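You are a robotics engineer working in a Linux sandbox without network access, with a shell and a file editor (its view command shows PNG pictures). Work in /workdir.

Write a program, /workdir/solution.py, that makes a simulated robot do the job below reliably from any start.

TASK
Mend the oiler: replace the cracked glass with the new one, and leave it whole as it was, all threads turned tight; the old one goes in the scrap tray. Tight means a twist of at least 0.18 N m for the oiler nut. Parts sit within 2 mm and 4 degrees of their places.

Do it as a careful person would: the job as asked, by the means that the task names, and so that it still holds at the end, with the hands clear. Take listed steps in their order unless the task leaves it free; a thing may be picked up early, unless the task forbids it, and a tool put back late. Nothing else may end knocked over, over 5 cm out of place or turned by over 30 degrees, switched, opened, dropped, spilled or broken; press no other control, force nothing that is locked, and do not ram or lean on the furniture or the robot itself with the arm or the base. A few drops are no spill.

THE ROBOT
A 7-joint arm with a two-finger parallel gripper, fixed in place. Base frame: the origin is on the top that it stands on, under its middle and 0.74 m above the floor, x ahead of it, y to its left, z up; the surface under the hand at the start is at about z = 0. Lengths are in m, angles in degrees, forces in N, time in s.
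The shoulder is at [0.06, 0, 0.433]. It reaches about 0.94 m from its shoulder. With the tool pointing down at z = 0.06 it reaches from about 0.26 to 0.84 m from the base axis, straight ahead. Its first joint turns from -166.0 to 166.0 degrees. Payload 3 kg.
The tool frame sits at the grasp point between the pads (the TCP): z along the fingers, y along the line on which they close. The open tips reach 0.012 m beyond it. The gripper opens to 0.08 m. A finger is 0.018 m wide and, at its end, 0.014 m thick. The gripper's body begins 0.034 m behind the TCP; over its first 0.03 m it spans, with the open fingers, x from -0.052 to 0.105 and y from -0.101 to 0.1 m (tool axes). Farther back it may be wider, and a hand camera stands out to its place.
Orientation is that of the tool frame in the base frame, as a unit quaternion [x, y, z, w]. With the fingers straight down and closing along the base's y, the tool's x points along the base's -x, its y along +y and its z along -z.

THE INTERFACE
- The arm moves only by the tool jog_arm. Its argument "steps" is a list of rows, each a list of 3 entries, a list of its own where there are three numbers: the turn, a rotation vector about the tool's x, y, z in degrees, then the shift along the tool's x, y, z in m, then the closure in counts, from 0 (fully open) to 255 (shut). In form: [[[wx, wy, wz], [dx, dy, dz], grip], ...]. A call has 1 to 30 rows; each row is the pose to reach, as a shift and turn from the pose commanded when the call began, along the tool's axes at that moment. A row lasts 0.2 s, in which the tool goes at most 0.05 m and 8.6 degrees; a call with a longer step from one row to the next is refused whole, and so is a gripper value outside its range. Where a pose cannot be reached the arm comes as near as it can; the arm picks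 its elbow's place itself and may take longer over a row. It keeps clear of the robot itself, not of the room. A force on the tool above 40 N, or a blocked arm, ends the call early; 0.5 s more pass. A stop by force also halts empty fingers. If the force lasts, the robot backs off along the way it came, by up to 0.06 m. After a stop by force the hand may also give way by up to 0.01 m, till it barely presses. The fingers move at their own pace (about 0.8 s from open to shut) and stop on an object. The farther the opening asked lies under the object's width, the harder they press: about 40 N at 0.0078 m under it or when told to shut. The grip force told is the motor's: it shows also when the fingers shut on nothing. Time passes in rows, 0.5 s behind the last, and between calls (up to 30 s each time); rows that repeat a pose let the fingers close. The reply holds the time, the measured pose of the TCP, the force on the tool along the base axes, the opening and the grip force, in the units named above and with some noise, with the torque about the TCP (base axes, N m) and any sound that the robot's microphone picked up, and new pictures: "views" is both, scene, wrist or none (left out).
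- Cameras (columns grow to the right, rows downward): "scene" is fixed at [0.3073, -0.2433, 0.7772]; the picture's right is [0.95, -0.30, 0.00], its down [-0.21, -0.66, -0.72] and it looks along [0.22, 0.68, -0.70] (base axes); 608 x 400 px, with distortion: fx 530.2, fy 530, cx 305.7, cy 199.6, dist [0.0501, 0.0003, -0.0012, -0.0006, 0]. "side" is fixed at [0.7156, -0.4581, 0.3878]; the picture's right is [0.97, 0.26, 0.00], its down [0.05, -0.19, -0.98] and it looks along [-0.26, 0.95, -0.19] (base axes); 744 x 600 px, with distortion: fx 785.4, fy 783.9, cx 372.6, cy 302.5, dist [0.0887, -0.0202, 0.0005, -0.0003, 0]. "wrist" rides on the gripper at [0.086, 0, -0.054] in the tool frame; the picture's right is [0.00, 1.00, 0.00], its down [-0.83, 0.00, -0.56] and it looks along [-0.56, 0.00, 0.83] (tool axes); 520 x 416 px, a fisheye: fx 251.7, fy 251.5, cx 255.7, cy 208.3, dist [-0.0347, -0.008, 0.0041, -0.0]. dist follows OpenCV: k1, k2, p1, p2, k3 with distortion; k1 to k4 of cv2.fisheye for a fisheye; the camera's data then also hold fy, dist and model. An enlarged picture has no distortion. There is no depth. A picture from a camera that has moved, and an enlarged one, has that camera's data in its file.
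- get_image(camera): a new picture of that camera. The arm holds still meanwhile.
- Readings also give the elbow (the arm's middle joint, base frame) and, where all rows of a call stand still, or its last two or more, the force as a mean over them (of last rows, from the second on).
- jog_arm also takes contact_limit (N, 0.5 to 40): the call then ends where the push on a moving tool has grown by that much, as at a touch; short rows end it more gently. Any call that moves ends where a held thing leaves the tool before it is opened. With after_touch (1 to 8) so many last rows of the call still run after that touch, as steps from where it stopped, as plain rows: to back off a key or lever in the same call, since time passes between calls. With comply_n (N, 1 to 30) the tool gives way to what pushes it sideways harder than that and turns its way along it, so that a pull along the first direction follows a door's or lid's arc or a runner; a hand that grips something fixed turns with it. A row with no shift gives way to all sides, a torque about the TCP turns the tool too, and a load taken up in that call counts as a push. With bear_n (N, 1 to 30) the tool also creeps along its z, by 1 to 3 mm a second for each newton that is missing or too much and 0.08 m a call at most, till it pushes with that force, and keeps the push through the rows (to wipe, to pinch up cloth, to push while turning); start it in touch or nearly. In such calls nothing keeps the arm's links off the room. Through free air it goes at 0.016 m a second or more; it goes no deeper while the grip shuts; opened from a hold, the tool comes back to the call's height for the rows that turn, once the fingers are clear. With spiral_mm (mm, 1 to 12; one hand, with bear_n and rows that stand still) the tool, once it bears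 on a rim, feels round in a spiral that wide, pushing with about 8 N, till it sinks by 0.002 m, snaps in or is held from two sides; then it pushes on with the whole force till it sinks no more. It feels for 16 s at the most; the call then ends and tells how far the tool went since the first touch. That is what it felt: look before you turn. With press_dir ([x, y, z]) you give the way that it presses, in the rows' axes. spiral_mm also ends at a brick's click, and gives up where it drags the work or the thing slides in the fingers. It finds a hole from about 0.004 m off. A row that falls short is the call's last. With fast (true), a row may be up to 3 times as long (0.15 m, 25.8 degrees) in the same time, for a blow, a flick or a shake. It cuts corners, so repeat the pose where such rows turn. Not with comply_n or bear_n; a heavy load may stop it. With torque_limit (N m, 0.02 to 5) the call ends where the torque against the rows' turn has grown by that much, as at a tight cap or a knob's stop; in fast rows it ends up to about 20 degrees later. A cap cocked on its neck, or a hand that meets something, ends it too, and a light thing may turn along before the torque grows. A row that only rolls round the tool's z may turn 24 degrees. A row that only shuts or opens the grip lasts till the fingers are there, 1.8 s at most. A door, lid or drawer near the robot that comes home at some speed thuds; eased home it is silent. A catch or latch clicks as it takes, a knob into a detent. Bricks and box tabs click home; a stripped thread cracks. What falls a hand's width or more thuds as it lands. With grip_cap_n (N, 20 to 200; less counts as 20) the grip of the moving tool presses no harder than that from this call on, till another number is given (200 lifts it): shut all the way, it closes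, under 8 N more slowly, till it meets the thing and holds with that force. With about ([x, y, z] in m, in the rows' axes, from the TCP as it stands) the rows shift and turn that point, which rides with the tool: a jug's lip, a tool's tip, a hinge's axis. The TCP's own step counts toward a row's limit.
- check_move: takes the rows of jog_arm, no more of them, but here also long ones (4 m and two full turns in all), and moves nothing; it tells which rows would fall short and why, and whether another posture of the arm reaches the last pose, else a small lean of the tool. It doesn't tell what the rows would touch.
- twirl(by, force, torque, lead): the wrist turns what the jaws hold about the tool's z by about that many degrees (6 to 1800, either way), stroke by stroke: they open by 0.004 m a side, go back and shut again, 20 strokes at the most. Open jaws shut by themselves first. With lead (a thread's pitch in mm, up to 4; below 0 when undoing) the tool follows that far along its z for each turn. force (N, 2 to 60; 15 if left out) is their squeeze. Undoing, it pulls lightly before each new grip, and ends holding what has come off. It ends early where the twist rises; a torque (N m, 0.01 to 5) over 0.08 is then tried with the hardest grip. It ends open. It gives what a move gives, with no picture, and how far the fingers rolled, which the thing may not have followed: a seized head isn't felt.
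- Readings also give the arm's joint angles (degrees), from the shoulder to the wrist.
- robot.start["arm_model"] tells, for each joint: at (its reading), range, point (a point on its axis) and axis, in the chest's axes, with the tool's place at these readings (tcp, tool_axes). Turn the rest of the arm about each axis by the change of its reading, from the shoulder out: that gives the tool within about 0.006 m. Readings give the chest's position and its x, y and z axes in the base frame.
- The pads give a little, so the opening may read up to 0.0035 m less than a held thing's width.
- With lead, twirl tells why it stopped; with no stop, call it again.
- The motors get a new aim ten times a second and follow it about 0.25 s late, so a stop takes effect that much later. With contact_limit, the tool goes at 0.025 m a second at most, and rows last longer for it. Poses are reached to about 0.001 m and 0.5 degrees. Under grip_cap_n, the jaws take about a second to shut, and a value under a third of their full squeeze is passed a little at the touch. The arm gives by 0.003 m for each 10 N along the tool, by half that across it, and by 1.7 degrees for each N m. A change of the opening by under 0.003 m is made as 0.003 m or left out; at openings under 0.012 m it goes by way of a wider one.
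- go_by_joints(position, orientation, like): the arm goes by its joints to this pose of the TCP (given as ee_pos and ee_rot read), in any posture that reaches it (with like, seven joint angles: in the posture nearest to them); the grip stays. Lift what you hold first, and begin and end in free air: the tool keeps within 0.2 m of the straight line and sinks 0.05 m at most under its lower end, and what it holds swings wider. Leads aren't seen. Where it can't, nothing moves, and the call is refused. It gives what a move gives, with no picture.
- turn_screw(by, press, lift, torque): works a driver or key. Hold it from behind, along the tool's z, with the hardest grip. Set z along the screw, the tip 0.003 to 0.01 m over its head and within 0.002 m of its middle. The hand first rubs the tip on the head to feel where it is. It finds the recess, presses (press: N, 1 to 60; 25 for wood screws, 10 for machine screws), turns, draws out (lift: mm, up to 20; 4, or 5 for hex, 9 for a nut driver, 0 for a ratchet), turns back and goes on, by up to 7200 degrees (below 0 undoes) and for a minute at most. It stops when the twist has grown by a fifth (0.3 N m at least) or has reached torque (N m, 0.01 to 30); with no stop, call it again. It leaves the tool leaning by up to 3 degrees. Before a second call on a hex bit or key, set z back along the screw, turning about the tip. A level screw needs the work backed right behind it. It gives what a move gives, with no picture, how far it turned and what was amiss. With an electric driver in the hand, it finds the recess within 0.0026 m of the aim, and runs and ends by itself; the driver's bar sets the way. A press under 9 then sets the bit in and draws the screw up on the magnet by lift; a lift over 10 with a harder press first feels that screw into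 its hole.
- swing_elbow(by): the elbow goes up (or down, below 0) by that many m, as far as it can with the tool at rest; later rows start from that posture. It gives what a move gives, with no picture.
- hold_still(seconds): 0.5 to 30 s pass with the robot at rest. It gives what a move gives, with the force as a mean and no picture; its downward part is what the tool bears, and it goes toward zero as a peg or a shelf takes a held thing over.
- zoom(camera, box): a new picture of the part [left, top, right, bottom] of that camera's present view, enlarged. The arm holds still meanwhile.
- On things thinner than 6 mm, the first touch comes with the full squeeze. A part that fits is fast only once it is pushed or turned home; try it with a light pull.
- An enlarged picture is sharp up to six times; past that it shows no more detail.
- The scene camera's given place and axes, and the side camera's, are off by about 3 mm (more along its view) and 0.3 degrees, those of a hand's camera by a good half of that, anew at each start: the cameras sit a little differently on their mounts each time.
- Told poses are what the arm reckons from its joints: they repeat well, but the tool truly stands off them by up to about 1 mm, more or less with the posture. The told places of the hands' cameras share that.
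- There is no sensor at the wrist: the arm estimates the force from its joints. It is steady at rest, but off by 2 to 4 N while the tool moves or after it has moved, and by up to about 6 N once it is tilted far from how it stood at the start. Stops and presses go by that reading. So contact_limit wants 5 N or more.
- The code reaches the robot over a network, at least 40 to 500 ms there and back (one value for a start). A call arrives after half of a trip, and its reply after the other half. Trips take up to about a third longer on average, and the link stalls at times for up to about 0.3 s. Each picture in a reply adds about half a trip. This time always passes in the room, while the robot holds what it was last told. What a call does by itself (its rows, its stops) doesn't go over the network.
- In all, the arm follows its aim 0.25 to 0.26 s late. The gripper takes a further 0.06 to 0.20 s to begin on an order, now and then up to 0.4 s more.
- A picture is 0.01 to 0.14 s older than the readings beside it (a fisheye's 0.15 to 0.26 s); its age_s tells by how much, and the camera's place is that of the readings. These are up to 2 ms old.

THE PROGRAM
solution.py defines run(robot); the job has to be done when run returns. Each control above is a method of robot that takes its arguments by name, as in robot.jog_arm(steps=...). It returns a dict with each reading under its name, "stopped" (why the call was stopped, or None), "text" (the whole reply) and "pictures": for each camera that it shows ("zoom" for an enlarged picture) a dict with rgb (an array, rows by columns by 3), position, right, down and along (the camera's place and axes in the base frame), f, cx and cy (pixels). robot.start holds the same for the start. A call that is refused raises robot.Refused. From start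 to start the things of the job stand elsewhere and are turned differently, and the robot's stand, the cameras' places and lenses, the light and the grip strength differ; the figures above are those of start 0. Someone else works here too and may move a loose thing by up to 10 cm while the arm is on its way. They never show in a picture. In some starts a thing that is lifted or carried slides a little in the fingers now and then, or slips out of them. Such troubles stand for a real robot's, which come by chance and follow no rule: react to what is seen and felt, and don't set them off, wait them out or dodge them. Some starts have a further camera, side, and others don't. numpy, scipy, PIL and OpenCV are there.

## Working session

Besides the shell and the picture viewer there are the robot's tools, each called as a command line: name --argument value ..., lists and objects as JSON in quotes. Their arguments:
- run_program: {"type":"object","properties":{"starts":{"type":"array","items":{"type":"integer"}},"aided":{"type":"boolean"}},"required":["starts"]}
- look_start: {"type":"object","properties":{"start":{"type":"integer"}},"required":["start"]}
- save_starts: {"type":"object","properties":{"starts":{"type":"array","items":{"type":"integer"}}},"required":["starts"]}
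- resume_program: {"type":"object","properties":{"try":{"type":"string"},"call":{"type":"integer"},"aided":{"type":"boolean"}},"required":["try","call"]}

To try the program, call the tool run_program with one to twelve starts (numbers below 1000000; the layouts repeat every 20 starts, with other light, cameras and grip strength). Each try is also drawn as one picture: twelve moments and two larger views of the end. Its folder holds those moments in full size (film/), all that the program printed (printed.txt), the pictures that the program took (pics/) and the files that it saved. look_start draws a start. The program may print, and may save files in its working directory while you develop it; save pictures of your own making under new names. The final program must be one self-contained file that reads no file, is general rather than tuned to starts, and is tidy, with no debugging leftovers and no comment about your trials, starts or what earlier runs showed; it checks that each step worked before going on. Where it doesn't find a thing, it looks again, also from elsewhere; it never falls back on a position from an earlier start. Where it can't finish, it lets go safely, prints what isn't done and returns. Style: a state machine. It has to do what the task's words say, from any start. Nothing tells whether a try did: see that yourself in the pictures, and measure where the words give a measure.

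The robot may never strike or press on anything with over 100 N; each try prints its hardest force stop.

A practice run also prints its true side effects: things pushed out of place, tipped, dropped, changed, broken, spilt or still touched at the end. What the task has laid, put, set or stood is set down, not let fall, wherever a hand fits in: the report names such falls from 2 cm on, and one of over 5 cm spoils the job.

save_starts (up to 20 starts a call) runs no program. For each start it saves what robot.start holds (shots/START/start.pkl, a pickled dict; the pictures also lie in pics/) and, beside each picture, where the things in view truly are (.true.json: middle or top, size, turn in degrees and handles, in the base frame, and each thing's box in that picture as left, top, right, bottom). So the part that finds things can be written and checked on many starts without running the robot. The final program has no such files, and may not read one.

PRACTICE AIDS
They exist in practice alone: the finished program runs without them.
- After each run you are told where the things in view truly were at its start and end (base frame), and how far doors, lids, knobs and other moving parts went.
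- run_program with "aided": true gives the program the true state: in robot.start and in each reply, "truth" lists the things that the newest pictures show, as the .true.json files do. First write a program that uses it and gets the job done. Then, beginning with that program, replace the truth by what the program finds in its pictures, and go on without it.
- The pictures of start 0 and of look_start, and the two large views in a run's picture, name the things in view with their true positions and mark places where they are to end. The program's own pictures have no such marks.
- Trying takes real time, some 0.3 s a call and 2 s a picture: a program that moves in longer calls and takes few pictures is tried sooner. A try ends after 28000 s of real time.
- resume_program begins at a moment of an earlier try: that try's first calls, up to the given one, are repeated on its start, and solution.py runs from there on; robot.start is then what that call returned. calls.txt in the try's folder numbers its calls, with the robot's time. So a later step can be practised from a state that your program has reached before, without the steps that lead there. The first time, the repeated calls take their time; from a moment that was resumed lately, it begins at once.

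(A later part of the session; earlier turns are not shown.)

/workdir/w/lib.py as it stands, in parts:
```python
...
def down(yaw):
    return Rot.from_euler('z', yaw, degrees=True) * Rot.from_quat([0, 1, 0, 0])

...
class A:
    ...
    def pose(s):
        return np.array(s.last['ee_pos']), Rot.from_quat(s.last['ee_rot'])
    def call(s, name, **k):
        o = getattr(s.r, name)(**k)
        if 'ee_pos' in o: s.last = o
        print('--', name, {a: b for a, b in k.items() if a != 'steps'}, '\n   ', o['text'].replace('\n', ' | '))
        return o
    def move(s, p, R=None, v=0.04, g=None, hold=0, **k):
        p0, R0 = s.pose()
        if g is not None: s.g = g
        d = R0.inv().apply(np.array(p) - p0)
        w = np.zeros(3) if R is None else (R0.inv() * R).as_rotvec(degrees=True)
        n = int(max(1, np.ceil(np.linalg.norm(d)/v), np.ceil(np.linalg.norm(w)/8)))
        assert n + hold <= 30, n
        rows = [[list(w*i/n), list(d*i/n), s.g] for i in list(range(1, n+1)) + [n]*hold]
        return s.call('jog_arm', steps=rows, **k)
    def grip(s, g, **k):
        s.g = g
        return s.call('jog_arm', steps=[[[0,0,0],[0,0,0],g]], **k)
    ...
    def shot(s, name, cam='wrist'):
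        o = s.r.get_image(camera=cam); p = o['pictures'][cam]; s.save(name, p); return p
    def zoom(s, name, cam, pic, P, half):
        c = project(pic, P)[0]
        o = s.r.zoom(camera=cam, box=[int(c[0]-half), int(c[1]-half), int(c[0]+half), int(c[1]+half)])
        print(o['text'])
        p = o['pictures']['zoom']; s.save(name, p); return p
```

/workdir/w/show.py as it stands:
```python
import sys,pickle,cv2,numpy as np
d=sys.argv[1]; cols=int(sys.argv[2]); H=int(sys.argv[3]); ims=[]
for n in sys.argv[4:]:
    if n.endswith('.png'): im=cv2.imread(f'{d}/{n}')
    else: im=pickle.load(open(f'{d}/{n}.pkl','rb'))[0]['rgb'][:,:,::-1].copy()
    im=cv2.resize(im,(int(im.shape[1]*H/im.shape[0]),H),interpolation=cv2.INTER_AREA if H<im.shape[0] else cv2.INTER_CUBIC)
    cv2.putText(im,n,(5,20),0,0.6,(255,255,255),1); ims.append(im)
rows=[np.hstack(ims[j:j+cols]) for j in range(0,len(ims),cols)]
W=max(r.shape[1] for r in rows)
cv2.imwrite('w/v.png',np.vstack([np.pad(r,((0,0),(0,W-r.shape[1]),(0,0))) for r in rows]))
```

```bash
cd /workdir; python3 - <<'E'
s=open('w/lib.py').read()
old=s[s.index("    def move(s"):s.index("    def grip(s")]
new='''    def yaw(s):
        p, R = s.pose(); x = R.apply([-1, 0, 0]); y = np.degrees(np.arctan2(x[1], x[0]))
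        ref = np.degrees(np.arctan2(p[1], p[0] - 0.06)) - s.last['joint angles'][6]
        return y + 360 * np.round((ref - y) / 360)
    def move(s, p, yaw=None, v=0.04, g=None, hold=0, **k):
        p0, R0 = s.pose(); y0 = s.yaw(); p = np.array(p, float)
        if g is not None: s.g = g
        if yaw is None: yaw = y0
        n = int(max(1, np.ceil(np.linalg.norm(p - p0)/v), np.ceil(abs(yaw - y0)/8)))
        if n + hold > 30:
            s.move((p + p0)/2, (yaw + y0)/2, v, **k)
            return s.move(p, yaw, v, hold=hold, **k)
        rows = [[list((R0.inv()*down(y0 + (yaw - y0)*i/n)).as_rotvec(degrees=True)), list(R0.inv().apply(p - p0)*i/n), s.g] for i in list(range(1, n+1)) + [n]*hold]
        return s.call('jog_arm', steps=rows, **k)
'''
s=s.replace(old,new)
s=s.replace("o['text'].replace('\\n', ' | '))","' | '.join(l for l in o['text'].split('\\n') if not l.startswith(('chest','joints allow','elbow'))))")
open('w/lib.py','w').write(s)
E
cat w/lib.py > solution.py; cat >> solution.py <<'E'

def run(robot):
    a = A(robot)
    a.g = 255
    o = np.array([0.55, 0.228])
    S = {c: a.shot(c, c) for c in ('side', 'scene')}
    p, R = a.pose()
    a.grip(255, grip_cap_n=30)
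    a.move([p[0], p[1], 0.19], v=0.01)
    a.zoom('side0', 'side', S['side'], [o[0], o[1], 0.15], 62)
    w = a.shot('w0')
    a.zoom('w0z', 'wrist', w, [o[0], o[1], 0.17], 80)
    a.move([p[0], p[1], 0.22], 0)
    a.move([0.6, 0.11, 0.22], 0)
    a.move([0.6, 0.11, 0.03], 0)
    a.move([0.6, 0.11, 0.005], 0, v=0.003, contact_limit=6)
    a.call('hold_still', seconds=0.5)
    a.grip(100)
    a.move([0.6, 0.11, 0.1], 0)
    w = a.shot('w1')
    a.zoom('w1z', 'wrist', w, [0.6, 0.11, 0.01], 50)
    a.zoom('side1', 'side', S['side'], [0.6, 0.11, 0.01], 40)
    a.move([0.6, 0.11, 0.22], 0)
    a.move([o[0], o[1], 0.19], 0)
    w = a.shot('w2')
    a.zoom('w2z', 'wrist', w, [o[0], o[1], 0.135], 70)
    a.zoom('side2', 'side', S['side'], [o[0], o[1], 0.13], 62)
    a.move([o[0], o[1], 0.138], 0, v=0.01)
    a.move([o[0], o[1], 0.138], 0, v=0.01)
    a.grip(255, grip_cap_n=30)
    a.zoom('side3', 'side', S['side'], [o[0], o[1], 0.13], 62)
    a.move([o[0], o[1], 0.19], v=0.005)
    a.zoom('side4', 'side', S['side'], [o[0], o[1], 0.14], 62)
    w = a.shot('w3')
    print(a.r.get_image(camera='side')['truth'])
E
```

```text
(no output)
```

resume_program --try "runs/003_start0" --call 21 --aided true

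```text
start 0: the program crashed; ended at 219 s after 18 calls; force stops 0; side effects: none; picture: runs/005_start0/film.png
truly, at the start (base frame, m): glass middle [0.751, 0.271, 0.028], turned -65.0 degrees; oiler cover middle [0.55, 0.228, 0.128], turned 0.0 degrees; oiler nut middle [0.55, 0.228, 0.147], turned 0.0 degrees; cracked glass middle [0.55, 0.228, 0.096], turned 0.0 degrees; scrap tray top [0.45, 0.384, 0.004], turned 0.0 degrees; scrap tray middle [0.45, 0.384, 0.011], turned 0.0 degrees
truly, at the end (base frame, m): glass middle [0.751, 0.271, 0.028], turned -65.0 degrees; oiler cover middle [0.55, 0.228, 0.128], turned 0.0 degrees; oiler nut middle [0.6, 0.109, 0.008], turned -177.0 degrees; cracked glass middle [0.55, 0.228, 0.096], turned 0.0 degrees; scrap tray top [0.45, 0.384, 0.004], turned 0.0 degrees; scrap tray middle [0.45, 0.384, 0.011], turned 0.0 degrees
: [-0.07, -0.31, -0.07] | width: 0.0272 | finger_force: 39.0 | joint angles: [2.5, 19.8, 8.8, 127.0, -5.9, 33.8, 16.2]
-- jog_arm {} 
    t: 211.5 | ee_pos: [0.5999, 0.1106, 0.0295] | ee_rot: [-0.001, 1.0, 0.003, 0.001] | force: [-1.7, -0.3, -0.5] | ft_torque: [0.04, -0.14, -0.21] | width: 0.0272 | finger_force: 39.6 | joint angles: [6.5, 47.2, 3.7, 118.4, -9.9, 14.4, 18.5]
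-- jog_arm {'contact_limit': 6} 
    t: 214.0 | ee_pos: [0.6005, 0.1101, 0.0123] | ee_rot: [-0.001, 1.0, -0.002, -0.001] | force: [-1.6, -0.2, 0.0] | ft_torque: [0.02, -0.21, 0.09] | width: 0.0272 | finger_force: 39.3 | joint angles: [7.2, 49.9, 2.9, 116.6, -10.1, 13.8, 18.8] | stopped in row 9: the force on the tool changed by as much as was asked; the commanded pose now lies on the row's line, as far along as the tool got
-- hold_still {'seconds': 0.5} 
    t: 215.3 | ee_pos: [0.6005, 0.11, 0.0123] | ee_rot: [-0.001, 1.0, -0.002, -0.001] | force: [-1.7, -0.4, -0.5] | mean force: [-1.63, -0.29, -0.42] | ft_torque: [-0.01, -0.2, 0.09] | width: 0.0272 | finger_force: 39.3 | joint angles: [7.3, 49.9, 2.9, 116.6, -10.1, 13.8, 18.8]
-- jog_arm {} 
    t: 216.5 | ee_pos: [0.6006, 0.1101, 0.0123] | ee_rot: [-0.001, 1.0, -0.002, -0.001] | force: [-0.9, -0.6, -0.4] | mean force: [-1.22, -0.51, -0.42] | ft_torque: [0.03, -0.15, 0.08] | width: 0.0484 | finger_force: 0.0 | joint angles: [7.3, 49.9, 2.9, 116.6, -10.1, 13.8, 18.8]
-- jog_arm {} 
    t: 217.9 | ee_pos: [0.5986, 0.1097, 0.1002] | ee_rot: [-0.001, 1.0, 0.003, 0.0] | force: [-0.7, -0.9, -1.8] | ft_torque: [0.17, -0.03, -0.15] | width: 0.0484 | finger_force: 0.1 | joint angles: [5.0, 36.3, 5.5, 123.9, -8.6, 20.1, 17.4]
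5.00 times; it has an f, cx and cy of its own
Traceback (most recent call last):
  File "solution.py", line 79, in run
    a.zoom('side1', 'side', S['side'], [0.6, 0.11, 0.01], 40)
    ~~~~~~^^^^^^^^^^^^^^^^^^^^^^^^^^^^^^^^^^^^^^^^^^^^^^^^^^^
  File "solution.py", line 55, in zoom
    o = s.r.zoom(camera=cam, box=[int(c[0]-half), int(c[1]-half), int(c[0]+half), int(c[1]+half)])
Refused: 662 is not a number from 0 to 600
```

```bash
cd /workdir; head -12 runs/005_start0/printed.txt | cut -c1-330; python3 - <<'E'
s=open('w/lib.py').read()
s=s.replace("        o = s.r.zoom(","        h, w = pic['rgb'].shape[:2]; c = np.clip(c, half, [w-half, h-half])\n        o = s.r.zoom(").replace("        print(o['text'])\n","")
open('w/lib.py','w').write(s)
E
cat w/lib.py > solution.py; cat >> solution.py <<'E'

def run(robot):
    a = A(robot)
    a.g = 100
    o = np.array([0.55, 0.228])
    S = {c: a.shot(c, c) for c in ('side', 'scene')}
    a.move([0.6, 0.11, 0.22], 0)
    a.move([o[0], o[1], 0.19], 0)
    w = a.shot('w2')
    a.zoom('w2z', 'wrist', w, [o[0], o[1], 0.135], 70)
    a.zoom('side2', 'side', S['side'], [o[0], o[1], 0.13], 62)
    a.move([o[0], o[1], 0.138], 0, v=0.01)
    a.move([o[0], o[1], 0.138], 0, v=0.01)
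    a.grip(255, grip_cap_n=20)
    a.zoom('side3', 'side', S['side'], [o[0], o[1], 0.13], 62)
    a.move([o[0], o[1], 0.19], v=0.005)
    a.zoom('side4', 'side', S['side'], [o[0], o[1], 0.14], 62)
    w = a.shot('w3')
    a.zoom('w3z', 'wrist', w, [o[0], o[1], 0.165], 100)
    a.move([0.5, 0.11, 0.2], 0)
    a.zoom('side5', 'side', S['side'], [o[0], o[1], 0.11], 62)
    a.move([0.5, 0.11, 0.035], 0)
    a.move([0.5, 0.11, 0.012], 0, v=0.003, contact_limit=6)
    a.grip(0)
    a.move([0.5, 0.11, 0.2], 0)
    a.move([o[0], o[1], 0.19], 0)
    w = a.shot('w4')
    a.zoom('w4z', 'wrist', w, [o[0], o[1], 0.12], 70)
    a.move([o[0], o[1], 0.124], 0, v=0.01)
    a.move([o[0], o[1], 0.124], 0, v=0.01)
    a.zoom('side6', 'side', S['side'], [o[0], o[1], 0.12], 62)
    a.move([o[0], o[1], 0.120], 0, v=0.002, contact_limit=6)
    a.grip(255, grip_cap_n=20)
    w = a.shot('w5')
    a.move([o[0], o[1], 0.225], v=0.005)
    w = a.shot('w6')
    a.zoom('w6z', 'wrist', w, [o[0], o[1], 0.19], 100)
    a.zoom('side7', 'side', S['side'], [o[0], o[1], 0.14], 90)
    a.zoom('scene7', 'scene', S['scene'], [o[0], o[1], 0.10], 40)
    print(a.r.get_image(camera='side')['truth'])
E
```

```text
-- jog_arm {'grip_cap_n': 30} 
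    t: 197.4 | ee_pos: [0.5501, 0.2281, 0.1617] | ee_rot: [0.819, 0.574, -0.004, 0.003] | force: [-2.0, 0.2, -1.8] | mean force: [-1.97, 0.23, -1.76] | ft_torque: [-0.04, -0.38, -0.01] | width: 0.0272 | finger_force: 39.7 | joint angles: [-26.0, 40.3, 48.6, 124.4, -51.5, 38.9, -190.6]
-- jog_arm {} 
    t: 198.8 | ee_pos: [0.5496, 0.2276, 0.1904] | ee_rot: [0.819, 0.573, -0.001, 0.0] | force: [-1.7, 1.4, -2.2] | ft_torque: [0.01, -0.32, -0.04] | width: 0.0272 | finger_force: 39.3 | joint angles: [-29.4, 37.1, 52.7, 125.8, -47.8, 40.3, -193.0]
4.88 times; it has an f, cx and cy of its own
2.72 times; it has an f, cx and cy of its own
-- jog_arm {} 
    t: 204.1 | ee_pos: [0.5504, 0.2274, 0.2054] | ee_rot: [0.889, -0.458, -0.001, -0.002] | force: [-1.4, 0.5, -1.2] | ft_torque: [-0.12, -0.11, 0.0] | width: 0.0272 | finger_force: 38.9 | joint angles: [-10.3, 24.5, 33.8, 128.4, -24.5, 33.2, -83.7]
-- jog_arm {} 
    t: 208.1 | ee_pos: [0.5498, 0.2287, 0.2199] | ee_rot: [0.001, 1.0, 0.0, 0.001] | force: [-1.6, 0.2, -0.6] | ft_torque: [0.17, -0.23, -0.07] | width: 0.0272 | finger_force: 39.5 | joint angles: [12.2, 18.7, 12.5, 129.3, -7.5, 32.6, 30.4]
-- jog_arm {} 
    t: 209.7 | ee_pos: [0.5999, 0.11, 0.221] | ee_rot: [0.003, 1.0, -0.004, -0.001] | force: [-2.0, -0.3, -0.8] | ft_torque: [-0.07, -0.31, -0.07] | width: 0.0272 | finger_force: 39.0 | joint angles: [2.5, 19.8, 8.8, 127.0, -5.9, 33.8, 16.2]
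```

resume_program --try "runs/005_start0" --call 38 --aided true

```text
start 0: the program ran to its end; ended at 259 s after 36 calls; force stops 0; side effects: none; picture: runs/006_start0/film.png
truly, at the start (base frame, m): glass middle [0.751, 0.271, 0.028], turned -65.0 degrees; oiler cover middle [0.55, 0.228, 0.128], turned 0.0 degrees; oiler nut middle [0.55, 0.228, 0.147], turned 0.0 degrees; cracked glass middle [0.55, 0.228, 0.096], turned 0.0 degrees; scrap tray top [0.45, 0.384, 0.004], turned 0.0 degrees; scrap tray middle [0.45, 0.384, 0.011], turned 0.0 degrees
truly, at the end (base frame, m): glass middle [0.751, 0.271, 0.028], turned -65.0 degrees; oiler cover middle [0.551, 0.228, 0.128], turned 0.0 degrees; oiler nut middle [0.6, 0.109, 0.008], turned -177.0 degrees; cracked glass middle [0.55, 0.228, 0.096], turned -1.0 degrees; scrap tray top [0.45, 0.384, 0.004], turned 0.0 degrees; scrap tray middle [0.45, 0.384, 0.011], turned 0.0 degrees
8, 16.8]
-- jog_arm {} 
    t: 245.9 | ee_pos: [0.5504, 0.2284, 0.1897] | ee_rot: [0.002, 1.0, -0.003, -0.001] | force: [-2.0, -0.9, 0.0] | ft_torque: [0.25, -0.09, -0.09] | width: 0.0796 | finger_force: 0.0 | joint angles: [14.4, 22.8, 10.0, 128.7, -8.3, 29.3, 31.0]
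-- jog_arm {} 
    t: 249.0 | ee_pos: [0.5507, 0.2274, 0.1241] | ee_rot: [-0.002, 1.0, 0.003, 0.0] | force: [-1.7, -0.9, -0.6] | ft_torque: [0.36, -0.08, -0.03] | width: 0.0796 | finger_force: 0.1 | joint angles: [15.8, 32.0, 7.7, 126.9, -10.5, 21.5, 31.9]
-- jog_arm {} 
    t: 250.0 | ee_pos: [0.5495, 0.2279, 0.1241] | ee_rot: [0.002, 1.0, -0.002, -0.001] | force: [-1.1, 0.4, -0.9] | ft_torque: [0.2, -0.11, -0.19] | width: 0.0796 | finger_force: 0.0 | joint angles: [16.5, 31.9, 7.3, 126.8, -10.7, 22.0, 32.8]
-- jog_arm {'contact_limit': 6} 
    t: 251.8 | ee_pos: [0.5506, 0.2285, 0.1202] | ee_rot: [-0.003, 1.0, 0.003, 0.0] | force: [-1.0, -1.2, -0.3] | ft_torque: [0.41, -0.25, -0.15] | width: 0.0796 | finger_force: 0.0 | joint angles: [16.1, 32.6, 7.6, 126.7, -10.6, 21.1, 32.0]
-- jog_arm {'grip_cap_n': 20} 
    t: 253.8 | ee_pos: [0.5505, 0.2285, 0.1201] | ee_rot: [-0.003, 1.0, 0.003, 0.0] | force: [-0.9, -1.1, -0.4] | mean force: [-0.91, -1.16, -0.31] | ft_torque: [0.38, -0.25, -0.15] | width: 0.0576 | finger_force: 19.7 | joint angles: [16.1, 32.6, 7.6, 126.7, -10.7, 21.1, 32.1]
-- jog_arm {} 
    t: 257.1 | ee_pos: [0.5499, 0.2279, 0.1768] | ee_rot: [-0.002, 1.0, -0.002, -0.001] | force: [-1.0, 0.4, -0.1] | ft_torque: [0.08, 0.01, -0.18] | width: 0.0456 | finger_force: 0.1 | joint angles: [15.0, 24.4, 9.3, 128.6, -8.6, 27.6, 30.8] | stopped in row 12: the held thing left the tool; the commanded pose is now the measured one
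[{'name': 'glass', 'centre': [0.751, 0.271, 0.028], 'size': [0.05, 0.05, 0.055], 'yaw': -65.0, 'tilt': 0, 'foot_top_z': [0.0, 0.055]}, {'name': 'oiler cover', 'centre': [0.551, 0.228, 0.128], 'size': [0.058, 0.058, 0.022], 'yaw': 0.0, 'tilt': 0, 'foot_top_z': [0.117, 0.139]}, {'name': 'oiler nut', 'centre': [0.6, 0.109, 0.008], 'size': [0.028, 0.028, 0.016], 'yaw': -177.0, 'tilt': 0, 'foot_top_z': [0.0, 0.016]}, {'name': 'cracked glass', 'centre': [0.55, 0.228, 0.096], 'size': [0.05, 0.05, 0.055], 'yaw': -1.0, 'tilt': 0, 'foot_top_z': [0.068, 0.123]}, {'name': 'scrap tray', 'top': [0.45, 0.384, 0.004], 'size': [0.12, 0.1], 'yaw': 0.0}, {'name': 'scrap tray', 'centre': [0.45, 0.384, 0.011], 'size': [0.13, 0.11, 0.022], 'yaw': 0.0, 'tilt': 0, 'foot_top_z': [0.0, 0.022]}]
```

```bash
cd /workdir; cat runs/006_start0/printed.txt | cut -c1-360 | sed 's/| joint angles[^|]*//; s/| ft_torque[^|]*//' | head -32; cp runs/005_start0/{side0,w0z,w1z}.pkl runs/006_start0/;  python3 w/show.py runs/006_start0 3 440 side0 w0z w1z w2z side2 side3 side4 w3 w3z
```

```text
-- jog_arm {} 
    t: 221.1 | ee_pos: [0.5998, 0.1102, 0.2196] | ee_rot: [-0.001, 1.0, -0.002, -0.001] | force: [-0.1, 0.9, -1.3] | width: 0.0484 | finger_force: 0.1 
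-- jog_arm {} 
    t: 222.7 | ee_pos: [0.5503, 0.2283, 0.1903] | ee_rot: [0.002, 1.0, -0.001, 0.004] | force: [-0.4, 0.5, 0.6] | width: 0.0484 | finger_force: 0.1 
-- jog_arm {} 
    t: 226.0 | ee_pos: [0.5505, 0.2277, 0.1383] | ee_rot: [0.001, 1.0, 0.001, -0.002] | force: [-1.8, -0.8, 0.7] | width: 0.0484 | finger_force: 0.1 
-- jog_arm {} 
    t: 227.0 | ee_pos: [0.55, 0.2283, 0.138] | ee_rot: [0.001, 1.0, 0.001, -0.001] | force: [-1.5, -1.2, 1.7] | width: 0.0484 | finger_force: 0.3 
-- jog_arm {'grip_cap_n': 20} 
    t: 229.2 | ee_pos: [0.5505, 0.2285, 0.138] | ee_rot: [0.001, 1.0, 0.0, 0.0] | force: [-1.2, 0.1, 1.7] | mean force: [-1.55, -0.44, 2.01] | width: 0.0216 | finger_force: 19.9 
-- jog_arm {} 
    t: 232.9 | ee_pos: [0.5498, 0.2277, 0.1899] | ee_rot: [0.001, 1.0, 0.0, 0.001] | force: [-2.3, 1.7, -1.1] | width: 0.012 | finger_force: 0.1 | stopped in row 11: the held thing left the tool; the commanded pose is now the measured one
-- jog_arm {} 
    t: 236.1 | ee_pos: [0.4993, 0.1098, 0.1996] | ee_rot: [0.001, 1.0, 0.002, 0.002] | force: [-0.8, 1.5, 0.6] | width: 0.0 | finger_force: 0.0 
-- jog_arm {} 
    t: 238.4 | ee_pos: [0.5003, 0.1098, 0.0352] | ee_rot: [0.001, 1.0, -0.003, -0.004] | force: [-2.2, 0.0, -0.6] | width: 0.0 | finger_force: 0.0 
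-- jog_arm {'contact_limit': 6} 
    t: 240.8 | ee_pos: [0.5, 0.1098, 0.0124] | ee_rot: [-0.003, 1.0, 0.0, 0.002] | force: [-1.5, 0.3, -0.9] | width: 0.0 | finger_force: 0.2 
-- jog_arm {} 
    t: 242.3 | ee_pos: [0.5001, 0.1099, 0.0124] | ee_rot: [-0.003, 1.0, 0.0, 0.002] | force: [-1.4, -0.1, -0.2] | mean force: [-1.39, 0.05, -0.24] | width: 0.0796 | finger_force: 0.2 
-- jog_arm {} 
    t: 244.1 | ee_pos: [0.4989, 0.1098, 0.1998] | ee_rot: [0.001, 1.0, 0.002, 0.001] | force: [-1.9, 0.1, -0.7] | width: 0.0796 | finger_force: 0.0 
-- jog_arm {} 
    t: 245.9 | ee_pos: [0.5504, 0.2284, 0.1897] | ee_rot: [0.002, 1.0, -0.003, -0.001] | force: [-2.0, -0.9, 0.0] | width: 0.0796 | finger_force: 0.0 
-- jog_arm {} 
    t: 249.0 | ee_pos: [0.5507, 0.2274, 0.1241] | ee_rot: [-0.002, 1.0, 0.003, 0.0] | force: [-1.7, -0.9, -0.6] | width: 0.0796 | finger_force: 0.1 
-- jog_arm {} 
    t: 250.0 | ee_pos: [0.5495, 0.2279, 0.1241] | ee_rot: [0.002, 1.0, -0.002, -0.001] | force: [-1.1, 0.4, -0.9] | width: 0.0796 | finger_force: 0.0 
-- jog_arm {'contact_limit': 6} 
    t: 251.8 | ee_pos: [0.5506, 0.2285, 0.1202] | ee_rot: [-0.003, 1.0, 0.003, 0.0] | force: [-1.0, -1.2, -0.3] | width: 0.0796 | finger_force: 0.0 
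-- jog_arm {'grip_cap_n': 20} 
    t: 253.8 | ee_pos: [0.5505, 0.2285, 0.1201] | ee_rot: [-0.003, 1.0, 0.003, 0.0] | force: [-0.9, -1.1, -0.4] | mean force: [-0.91, -1.16, -0.31] | width: 0.0576 | finger_force: 19.7 
```

View /workdir/w/v.png

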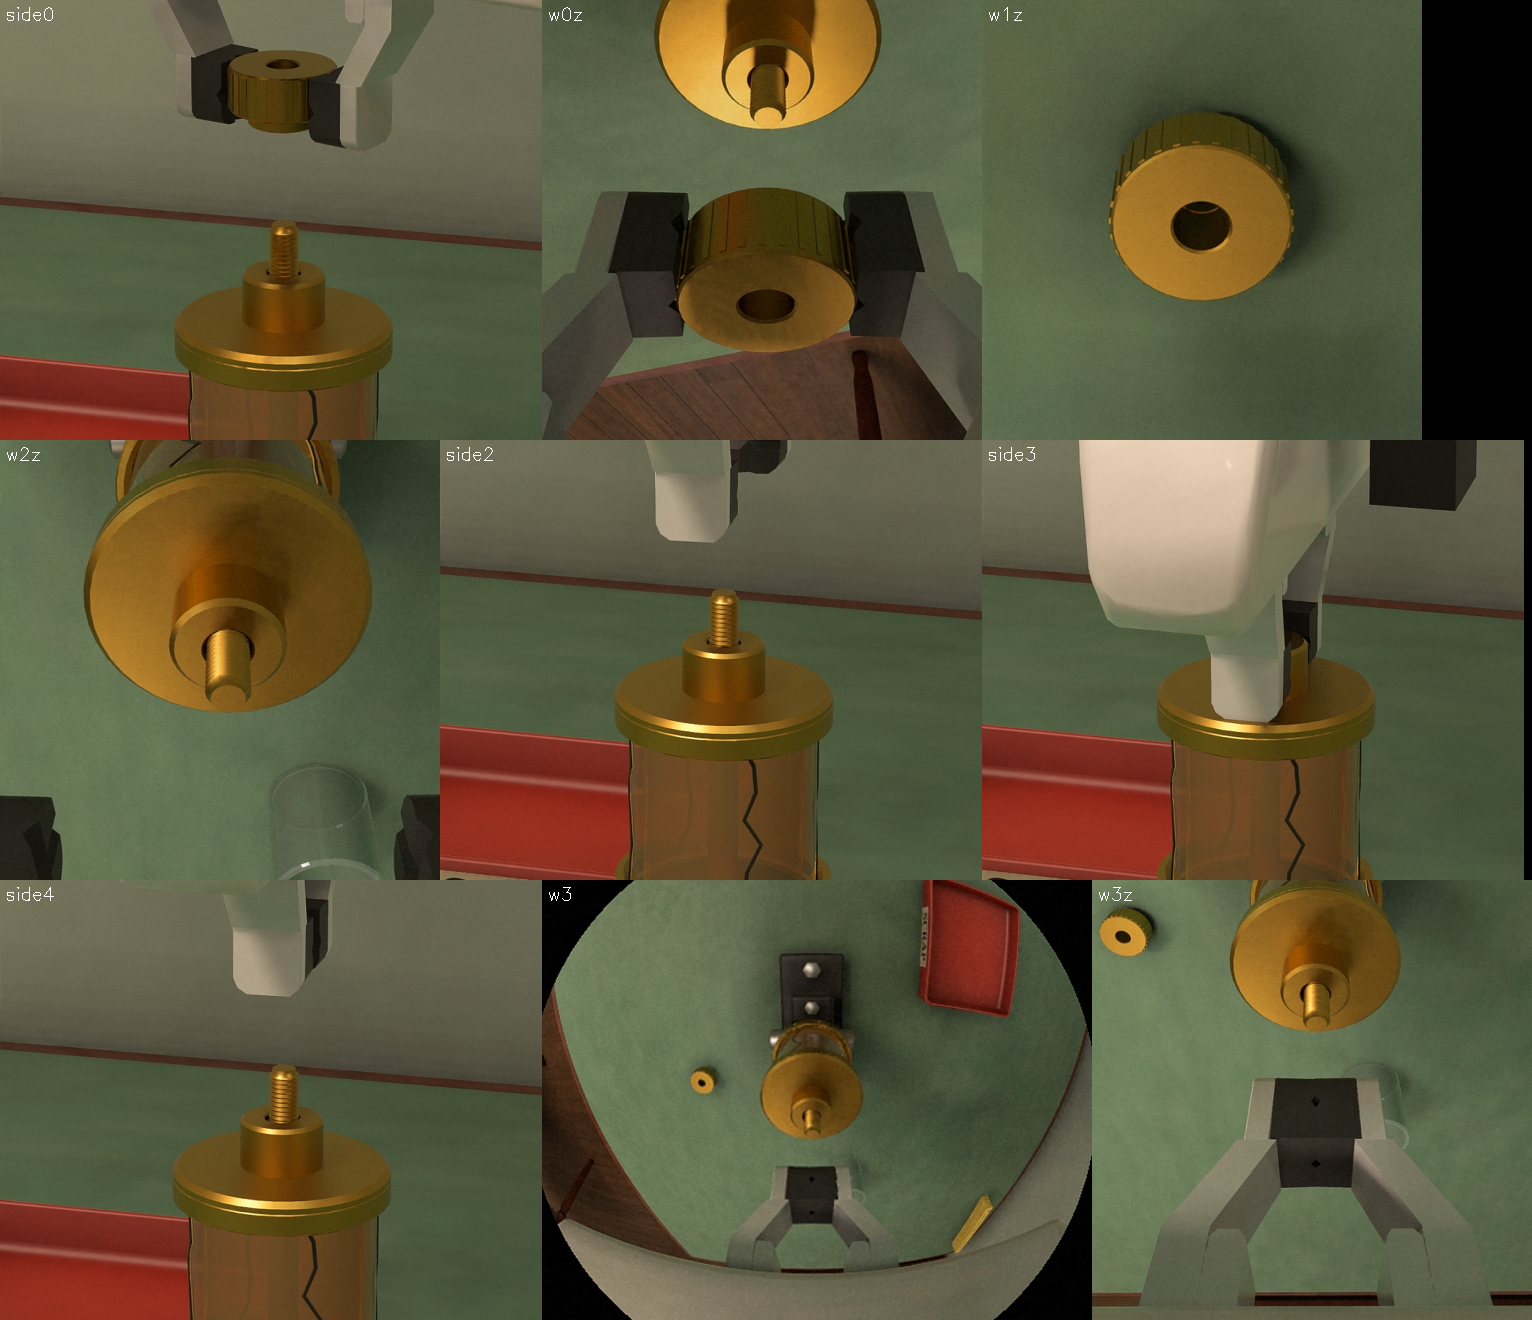

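```bash
cd /workdir; cat runs/006_start0/calls.txt | sed -n 38,56p; cat w/lib.py > solution.py; cat >> solution.py <<'E'

def run(robot):
    a = A(robot)
    a.g = 255
    o = np.array([0.55, 0.228])
    S = {c: a.shot(c, c) for c in ('side', 'scene')}
    for i in range(9):
        a.move([o[0], o[1], 0.138 + 0.006*(i+1)], v=0.003)
        a.zoom('s%d' % i, 'side', S['side'], [o[0], o[1], 0.14], 62)
        print([t['centre'] for t in a.last.get('truth', [])])
E
```

```text
38 218.7 s zoom
39 219.1 s get_image
40 219.6 s get_image
41 221.1 s jog_arm
42 222.7 s jog_arm
43 223.0 s get_image
44 223.4 s zoom
45 223.8 s zoom
46 226.0 s jog_arm
47 227.0 s jog_arm
48 229.2 s jog_arm
49 229.6 s zoom
50 232.9 s jog_arm
51 233.2 s zoom
52 233.7 s get_image
53 234.1 s zoom
54 236.1 s jog_arm
55 236.4 s zoom
56 238.4 s jog_arm
```

resume_program --try "runs/006_start0" --call 49 --aided true

```text
start 0: the program crashed; ended at 232 s after 4 calls; force stops 0; side effects: ol cover is still touched; picture: runs/007_start0/film.png
truly, at the start (base frame, m): glass middle [0.751, 0.271, 0.028], turned -65.0 degrees; oiler cover middle [0.55, 0.228, 0.128], turned 0.0 degrees; oiler nut middle [0.55, 0.228, 0.147], turned 0.0 degrees; cracked glass middle [0.55, 0.228, 0.096], turned 0.0 degrees; scrap tray top [0.45, 0.384, 0.004], turned 0.0 degrees; scrap tray middle [0.45, 0.384, 0.011], turned 0.0 degrees
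truly, at the end (base frame, m): glass middle [0.751, 0.271, 0.028], turned -65.0 degrees; oiler cover middle [0.549, 0.228, 0.132], turned 0.0 degrees; oiler nut middle [0.6, 0.109, 0.008], turned -177.0 degrees; cracked glass middle [0.55, 0.228, 0.096], turned 0.0 degrees; scrap tray top [0.45, 0.384, 0.004], turned 0.0 degrees; scrap tray middle [0.45, 0.384, 0.011], turned 0.0 degrees
-- jog_arm {} 
    t: 231.9 | ee_pos: [0.5498, 0.2274, 0.1425] | ee_rot: [0.002, 1.0, 0.0, 0.0] | force: [0.1, -0.1, -2.6] | ft_torque: [0.19, -0.14, -0.11] | width: 0.0216 | finger_force: 20.4 | joint angles: [15.9, 29.2, 8.0, 127.7, -9.8, 23.6, 32.0]
Traceback (most recent call last):
  File "solution.py", line 67, in run
    print([t['centre'] for t in a.last.get('truth', [])])
           ~^^^^^^^^^^
KeyError: 'centre'
```

```bash
cd /workdir; cat runs/007_start0/printed.txt | cut -c1-360 | sed 's/| joint angles[^|]*//; s/| ft_torque[^|]*//' | grep -v '^--';  python3 w/show.py runs/007_start0 5 260 s0 s1 s2 s3 s4 s5 s6 s7 s8
```

```text
    t: 231.9 | ee_pos: [0.5498, 0.2274, 0.1425] | ee_rot: [0.002, 1.0, 0.0, 0.0] | force: [0.1, -0.1, -2.6] | width: 0.0216 | finger_force: 20.4 
Traceback (most recent call last):
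  File "solution.py", line 67, in run
    print([t['centre'] for t in a.last.get('truth', [])])
           ~^^^^^^^^^^
KeyError: 'centre'Traceback (most recent call last):
  File "/workdir/w/show.py", line 5, in <module>
    else: im=pickle.load(open(f'{d}/{n}.pkl','rb'))[0]['rgb'][:,:,::-1].copy()
                         ~~~~^^^^^^^^^^^^^^^^^^^^^
FileNotFoundError: [Errno 2] No such file or directory: 'runs/007_start0/s1.pkl'
```

View /workdir/w/v.png

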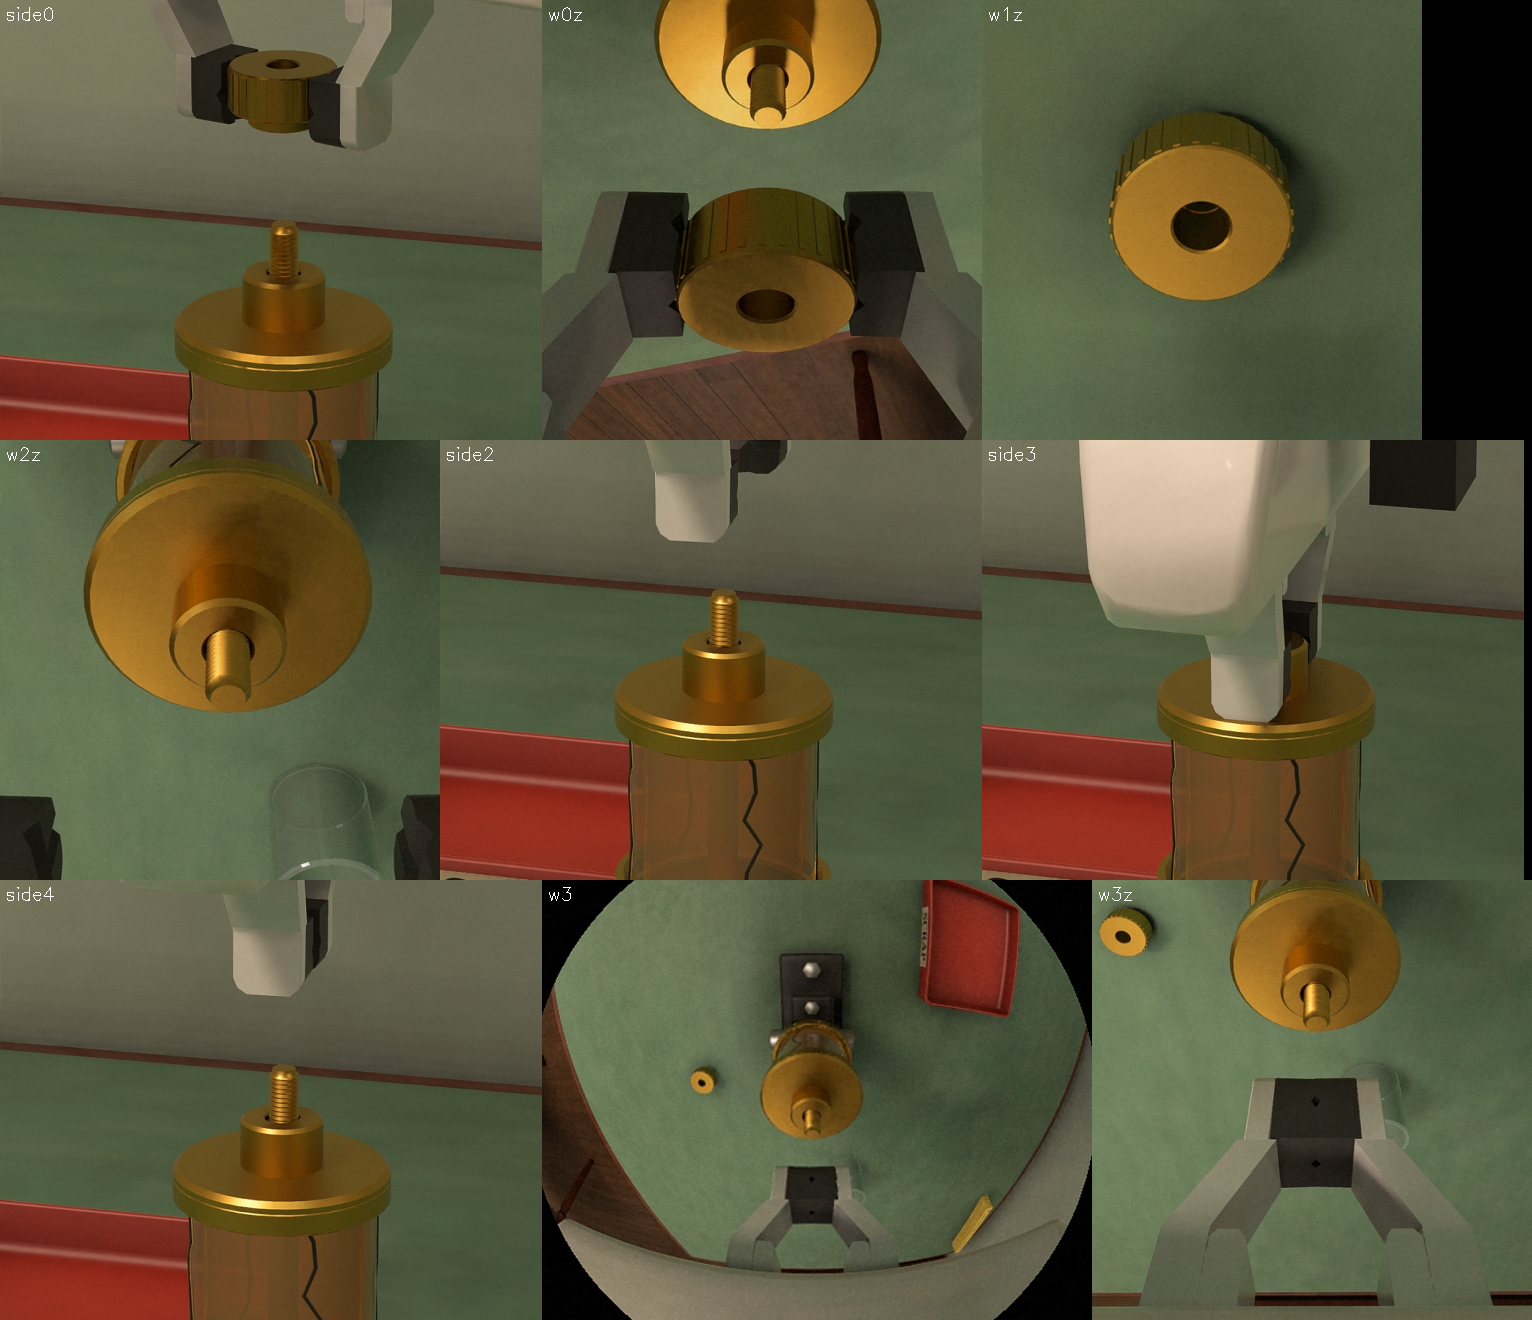

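```bash
cd /workdir; cat >> w/lib.py <<'E'
    def truth(s):
        T = s.r.get_image(camera='side').get('truth', [])
        print('    TRUTH', [(t['name'], t['centre'], t['tilt']) for t in T if 'centre' in t and t['name'] != 'scrap tray'])
E
cat w/lib.py > solution.py; cat >> solution.py <<'E'

def run(robot):
    a = A(robot)
    a.g = 255
    o = np.array([0.55, 0.228])
    S = {c: a.shot(c, c) for c in ('side', 'scene')}
    for i in range(9):
        a.move([o[0], o[1], 0.138 + 0.006*(i+1)], v=0.003)
        a.zoom('s%d' % i, 'side', S['side'], [o[0], o[1], 0.14], 62)
        a.truth()
E
cat > w/log.sh <<'E'
cat $1/printed.txt | sed 's/| joint angles[^|]*//; s/| ft_torque[^|]*//; s/| mean force[^|]*//' | cut -c1-330 | grep -v '^-- jog_arm {}'
E
```

```text
(no output)
```

resume_program --try "runs/006_start0" --call 49 --aided true

```text
start 0: the program ran to its end; ended at 250 s after 29 calls; force stops 0; side effects: ol cover is still touched; picture: runs/008_start0/film.png
truly, at the start (base frame, m): glass middle [0.751, 0.271, 0.028], turned -65.0 degrees; oiler cover middle [0.55, 0.228, 0.128], turned 0.0 degrees; oiler nut middle [0.55, 0.228, 0.147], turned 0.0 degrees; cracked glass middle [0.55, 0.228, 0.096], turned 0.0 degrees; scrap tray top [0.45, 0.384, 0.004], turned 0.0 degrees; scrap tray middle [0.45, 0.384, 0.011], turned 0.0 degrees
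truly, at the end (base frame, m): glass middle [0.751, 0.271, 0.028], turned -65.0 degrees; oiler cover middle [0.549, 0.228, 0.182], turned 0.0 degrees; oiler nut middle [0.6, 0.109, 0.008], turned -177.0 degrees; cracked glass middle [0.55, 0.228, 0.096], turned 0.0 degrees; scrap tray top [0.45, 0.384, 0.004], turned 0.0 degrees; scrap tray middle [0.45, 0.384, 0.011], turned 0.0 degrees
, 0.1621] | ee_rot: [0.001, 1.0, 0.0, 0.0] | force: [-0.6, 0.5, -1.7] | ft_torque: [0.13, -0.05, -0.07] | width: 0.0216 | finger_force: 19.6 | joint angles: [15.3, 26.5, 8.7, 128.2, -9.0, 25.8, 31.4]
    TRUTH [('glass', [0.751, 0.271, 0.028], 0), ('oiler cover', [0.55, 0.228, 0.152], 0), ('oiler nut', [0.6, 0.109, 0.008], 0), ('cracked glass', [0.55, 0.228, 0.096], 0)]
-- jog_arm {} 
    t: 240.6 | ee_pos: [0.5497, 0.228, 0.1675] | ee_rot: [0.002, 1.0, 0.0, 0.0] | force: [-0.9, 0.9, -3.9] | ft_torque: [0.1, -0.14, -0.07] | width: 0.0216 | finger_force: 20.8 | joint angles: [15.2, 25.7, 8.9, 128.5, -8.7, 26.3, 31.2]
    TRUTH [('glass', [0.751, 0.271, 0.028], 0), ('oiler cover', [0.55, 0.228, 0.157], 0), ('oiler nut', [0.6, 0.109, 0.008], 0), ('cracked glass', [0.55, 0.228, 0.096], 0)]
-- jog_arm {} 
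    t: 242.9 | ee_pos: [0.5498, 0.228, 0.1748] | ee_rot: [0.002, 1.0, 0.0, 0.0] | force: [-2.0, -1.7, -2.9] | ft_torque: [0.3, -0.3, -0.12] | width: 0.0216 | finger_force: 20.3 | joint angles: [15.0, 24.6, 9.2, 128.8, -8.4, 27.2, 31.0]
    TRUTH [('glass', [0.751, 0.271, 0.028], 0), ('oiler cover', [0.549, 0.228, 0.164], 0), ('oiler nut', [0.6, 0.109, 0.008], 0), ('cracked glass', [0.55, 0.228, 0.096], 0)]
-- jog_arm {} 
    t: 245.0 | ee_pos: [0.5504, 0.2285, 0.1793] | ee_rot: [0.002, 1.0, 0.0, 0.0] | force: [-0.3, -0.7, -1.0] | ft_torque: [0.11, -0.15, -0.18] | width: 0.0216 | finger_force: 19.8 | joint angles: [14.9, 24.1, 9.4, 128.7, -8.2, 27.8, 30.9]
    TRUTH [('glass', [0.751, 0.271, 0.028], 0), ('oiler cover', [0.55, 0.229, 0.169], 0), ('oiler nut', [0.6, 0.109, 0.008], 0), ('cracked glass', [0.55, 0.228, 0.096], 0)]
-- jog_arm {} 
    t: 247.2 | ee_pos: [0.55, 0.2278, 0.1862] | ee_rot: [0.001, 1.0, 0.0, 0.0] | force: [-1.3, 0.1, -1.2] | ft_torque: [0.14, -0.01, -0.11] | width: 0.0216 | finger_force: 19.6 | joint angles: [14.7, 23.0, 9.6, 129.0, -7.9, 28.5, 30.6]
    TRUTH [('glass', [0.751, 0.271, 0.028], 0), ('oiler cover', [0.55, 0.228, 0.176], 0), ('oiler nut', [0.6, 0.109, 0.008], 0), ('cracked glass', [0.55, 0.228, 0.096], 0)]
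-- jog_arm {} 
    t: 249.3 | ee_pos: [0.5494, 0.2275, 0.1923] | ee_rot: [0.001, 1.0, 0.0, 0.0] | force: [-2.2, -1.3, -1.3] | ft_torque: [0.4, -0.24, -0.07] | width: 0.0216 | finger_force: 19.6 | joint angles: [14.6, 22.2, 9.8, 129.1, -7.6, 29.2, 30.4]
    TRUTH [('glass', [0.751, 0.271, 0.028], 0), ('oiler cover', [0.549, 0.228, 0.182], 0), ('oiler nut', [0.6, 0.109, 0.008], 0), ('cracked glass', [0.55, 0.228, 0.096], 0)]
```

```bash
cd /workdir; sh w/log.sh runs/008_start0 | sed "s/('glass'[^)]*)//; s/('oiler nut.*//"
```

```text
    t: 231.9 | ee_pos: [0.5498, 0.2274, 0.1425] | ee_rot: [0.002, 1.0, 0.0, 0.0] | force: [0.1, -0.1, -2.6] | width: 0.0216 | finger_force: 20.4 
    TRUTH [, ('oiler cover', [0.549, 0.228, 0.132], 0), 
    t: 234.1 | ee_pos: [0.5497, 0.2283, 0.1505] | ee_rot: [0.002, 1.0, 0.0, 0.0] | force: [-3.0, -0.5, -1.2] | width: 0.0216 | finger_force: 20.0 
    TRUTH [, ('oiler cover', [0.55, 0.228, 0.14], 0), 
    t: 236.4 | ee_pos: [0.5497, 0.2281, 0.1564] | ee_rot: [0.001, 1.0, 0.0, 0.0] | force: [-0.1, -0.3, -1.6] | width: 0.0216 | finger_force: 19.6 
    TRUTH [, ('oiler cover', [0.55, 0.228, 0.146], 0), 
    t: 238.5 | ee_pos: [0.5506, 0.2277, 0.1621] | ee_rot: [0.001, 1.0, 0.0, 0.0] | force: [-0.6, 0.5, -1.7] | width: 0.0216 | finger_force: 19.6 
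    TRUTH [, ('oiler cover', [0.55, 0.228, 0.152], 0), 
    t: 240.6 | ee_pos: [0.5497, 0.228, 0.1675] | ee_rot: [0.002, 1.0, 0.0, 0.0] | force: [-0.9, 0.9, -3.9] | width: 0.0216 | finger_force: 20.8 
    TRUTH [, ('oiler cover', [0.55, 0.228, 0.157], 0), 
    t: 242.9 | ee_pos: [0.5498, 0.228, 0.1748] | ee_rot: [0.002, 1.0, 0.0, 0.0] | force: [-2.0, -1.7, -2.9] | width: 0.0216 | finger_force: 20.3 
    TRUTH [, ('oiler cover', [0.549, 0.228, 0.164], 0), 
    t: 245.0 | ee_pos: [0.5504, 0.2285, 0.1793] | ee_rot: [0.002, 1.0, 0.0, 0.0] | force: [-0.3, -0.7, -1.0] | width: 0.0216 | finger_force: 19.8 
    TRUTH [, ('oiler cover', [0.55, 0.229, 0.169], 0), 
    t: 247.2 | ee_pos: [0.55, 0.2278, 0.1862] | ee_rot: [0.001, 1.0, 0.0, 0.0] | force: [-1.3, 0.1, -1.2] | width: 0.0216 | finger_force: 19.6 
    TRUTH [, ('oiler cover', [0.55, 0.228, 0.176], 0), 
    t: 249.3 | ee_pos: [0.5494, 0.2275, 0.1923] | ee_rot: [0.001, 1.0, 0.0, 0.0] | force: [-2.2, -1.3, -1.3] | width: 0.0216 | finger_force: 19.6 
    TRUTH [, ('oiler cover', [0.549, 0.228, 0.182], 0), 
```

```bash
cd /workdir; cat w/lib.py > solution.py; cat >> solution.py <<'E'

def run(robot):
    a = A(robot)
    a.g = 255
    o = np.array([0.55, 0.228])
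    for i in range(4):
        a.move([o[0], o[1], 0.19], v=0.005, contact_limit=8)
        a.truth()
        if a.last['width'] < 0.02: break
        a.move([o[0], o[1], 0.139], v=0.005, contact_limit=8)
        a.truth()
E
```

```text
(no output)
```

resume_program --try "runs/006_start0" --call 49 --aided true

```text
start 0: the program ran to its end; ended at 258 s after 16 calls; force stops 0; side effects: ol cover is still touched; picture: runs/009_start0/film.png
truly, at the start (base frame, m): glass middle [0.751, 0.271, 0.028], turned -65.0 degrees; oiler cover middle [0.55, 0.228, 0.128], turned 0.0 degrees; oiler nut middle [0.55, 0.228, 0.147], turned 0.0 degrees; cracked glass middle [0.55, 0.228, 0.096], turned 0.0 degrees; scrap tray top [0.45, 0.384, 0.004], turned 0.0 degrees; scrap tray middle [0.45, 0.384, 0.011], turned 0.0 degrees
truly, at the end (base frame, m): glass middle [0.751, 0.271, 0.028], turned -65.0 degrees; oiler cover middle [0.55, 0.228, 0.128], turned -5.0 degrees; oiler nut middle [0.6, 0.109, 0.008], turned -177.0 degrees; cracked glass middle [0.55, 0.228, 0.096], turned 0.0 degrees; scrap tray top [0.45, 0.384, 0.004], turned 0.0 degrees; scrap tray middle [0.45, 0.384, 0.011], turned 0.0 degrees
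limit': 8} 
    t: 243.1 | ee_pos: [0.5502, 0.2284, 0.1383] | ee_rot: [0.001, 1.0, 0.0, 0.0] | force: [-2.8, -2.3, -1.8] | ft_torque: [0.25, -0.36, -0.06] | width: 0.0216 | finger_force: 19.8 | joint angles: [16.4, 29.9, 7.6, 127.4, -9.6, 23.2, 31.9]
    TRUTH [('glass', [0.751, 0.271, 0.028], 0), ('oiler cover', [0.55, 0.229, 0.129], 0), ('oiler nut', [0.6, 0.109, 0.008], 0), ('cracked glass', [0.55, 0.228, 0.096], 0)]
-- jog_arm {'contact_limit': 8} 
    t: 246.6 | ee_pos: [0.5499, 0.2277, 0.1906] | ee_rot: [0.001, 1.0, 0.0, 0.0] | force: [-0.1, 0.0, -2.7] | ft_torque: [0.13, 0.11, -0.13] | width: 0.0216 | finger_force: 19.9 | joint angles: [15.0, 22.4, 9.4, 129.1, -7.4, 29.0, 30.3]
    TRUTH [('glass', [0.751, 0.271, 0.028], 0), ('oiler cover', [0.55, 0.228, 0.18], 0), ('oiler nut', [0.6, 0.109, 0.008], 0), ('cracked glass', [0.55, 0.228, 0.096], 0)]
-- jog_arm {'contact_limit': 8} 
    t: 250.2 | ee_pos: [0.5503, 0.2283, 0.1423] | ee_rot: [0.001, 1.0, 0.0, 0.0] | force: [-0.7, 1.1, 1.2] | ft_torque: [-0.02, -0.11, -0.07] | width: 0.0216 | finger_force: 19.4 | joint angles: [16.4, 29.3, 7.6, 127.6, -9.3, 23.6, 31.6] | stopped in row 11: the force on the tool changed by as much as was asked; the commanded pose now lies on the row's line, as far along as the tool got
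    TRUTH [('glass', [0.751, 0.271, 0.028], 0), ('oiler cover', [0.55, 0.228, 0.128], 0), ('oiler nut', [0.6, 0.109, 0.008], 0), ('cracked glass', [0.55, 0.228, 0.096], 0)]
-- jog_arm {'contact_limit': 8} 
    t: 253.4 | ee_pos: [0.5492, 0.2276, 0.1901] | ee_rot: [0.001, 1.0, 0.0, 0.0] | force: [-1.6, 0.4, -1.1] | ft_torque: [0.2, -0.26, -0.11] | width: 0.0216 | finger_force: 19.3 | joint angles: [15.2, 22.4, 9.2, 129.2, -7.3, 28.9, 30.2]
    TRUTH [('glass', [0.751, 0.271, 0.028], 0), ('oiler cover', [0.549, 0.228, 0.176], 0), ('oiler nut', [0.6, 0.109, 0.008], 0), ('cracked glass', [0.55, 0.228, 0.096], 0)]
-- jog_arm {'contact_limit': 8} 
    t: 257.1 | ee_pos: [0.5505, 0.2286, 0.1422] | ee_rot: [0.001, 1.0, 0.0, 0.0] | force: [-2.3, -0.5, 0.6] | ft_torque: [0.15, -0.2, 0.13] | width: 0.0216 | finger_force: 19.7 | joint angles: [16.6, 29.4, 7.4, 127.5, -9.2, 23.6, 31.6] | stopped in row 11: the force on the tool changed by as much as was asked; the commanded pose now lies on the row's line, as far along as the tool got
    TRUTH [('glass', [0.751, 0.271, 0.028], 0), ('oiler cover', [0.55, 0.228, 0.128], 0), ('oiler nut', [0.6, 0.109, 0.008], 0), ('cracked glass', [0.55, 0.228, 0.096], 0)]
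```

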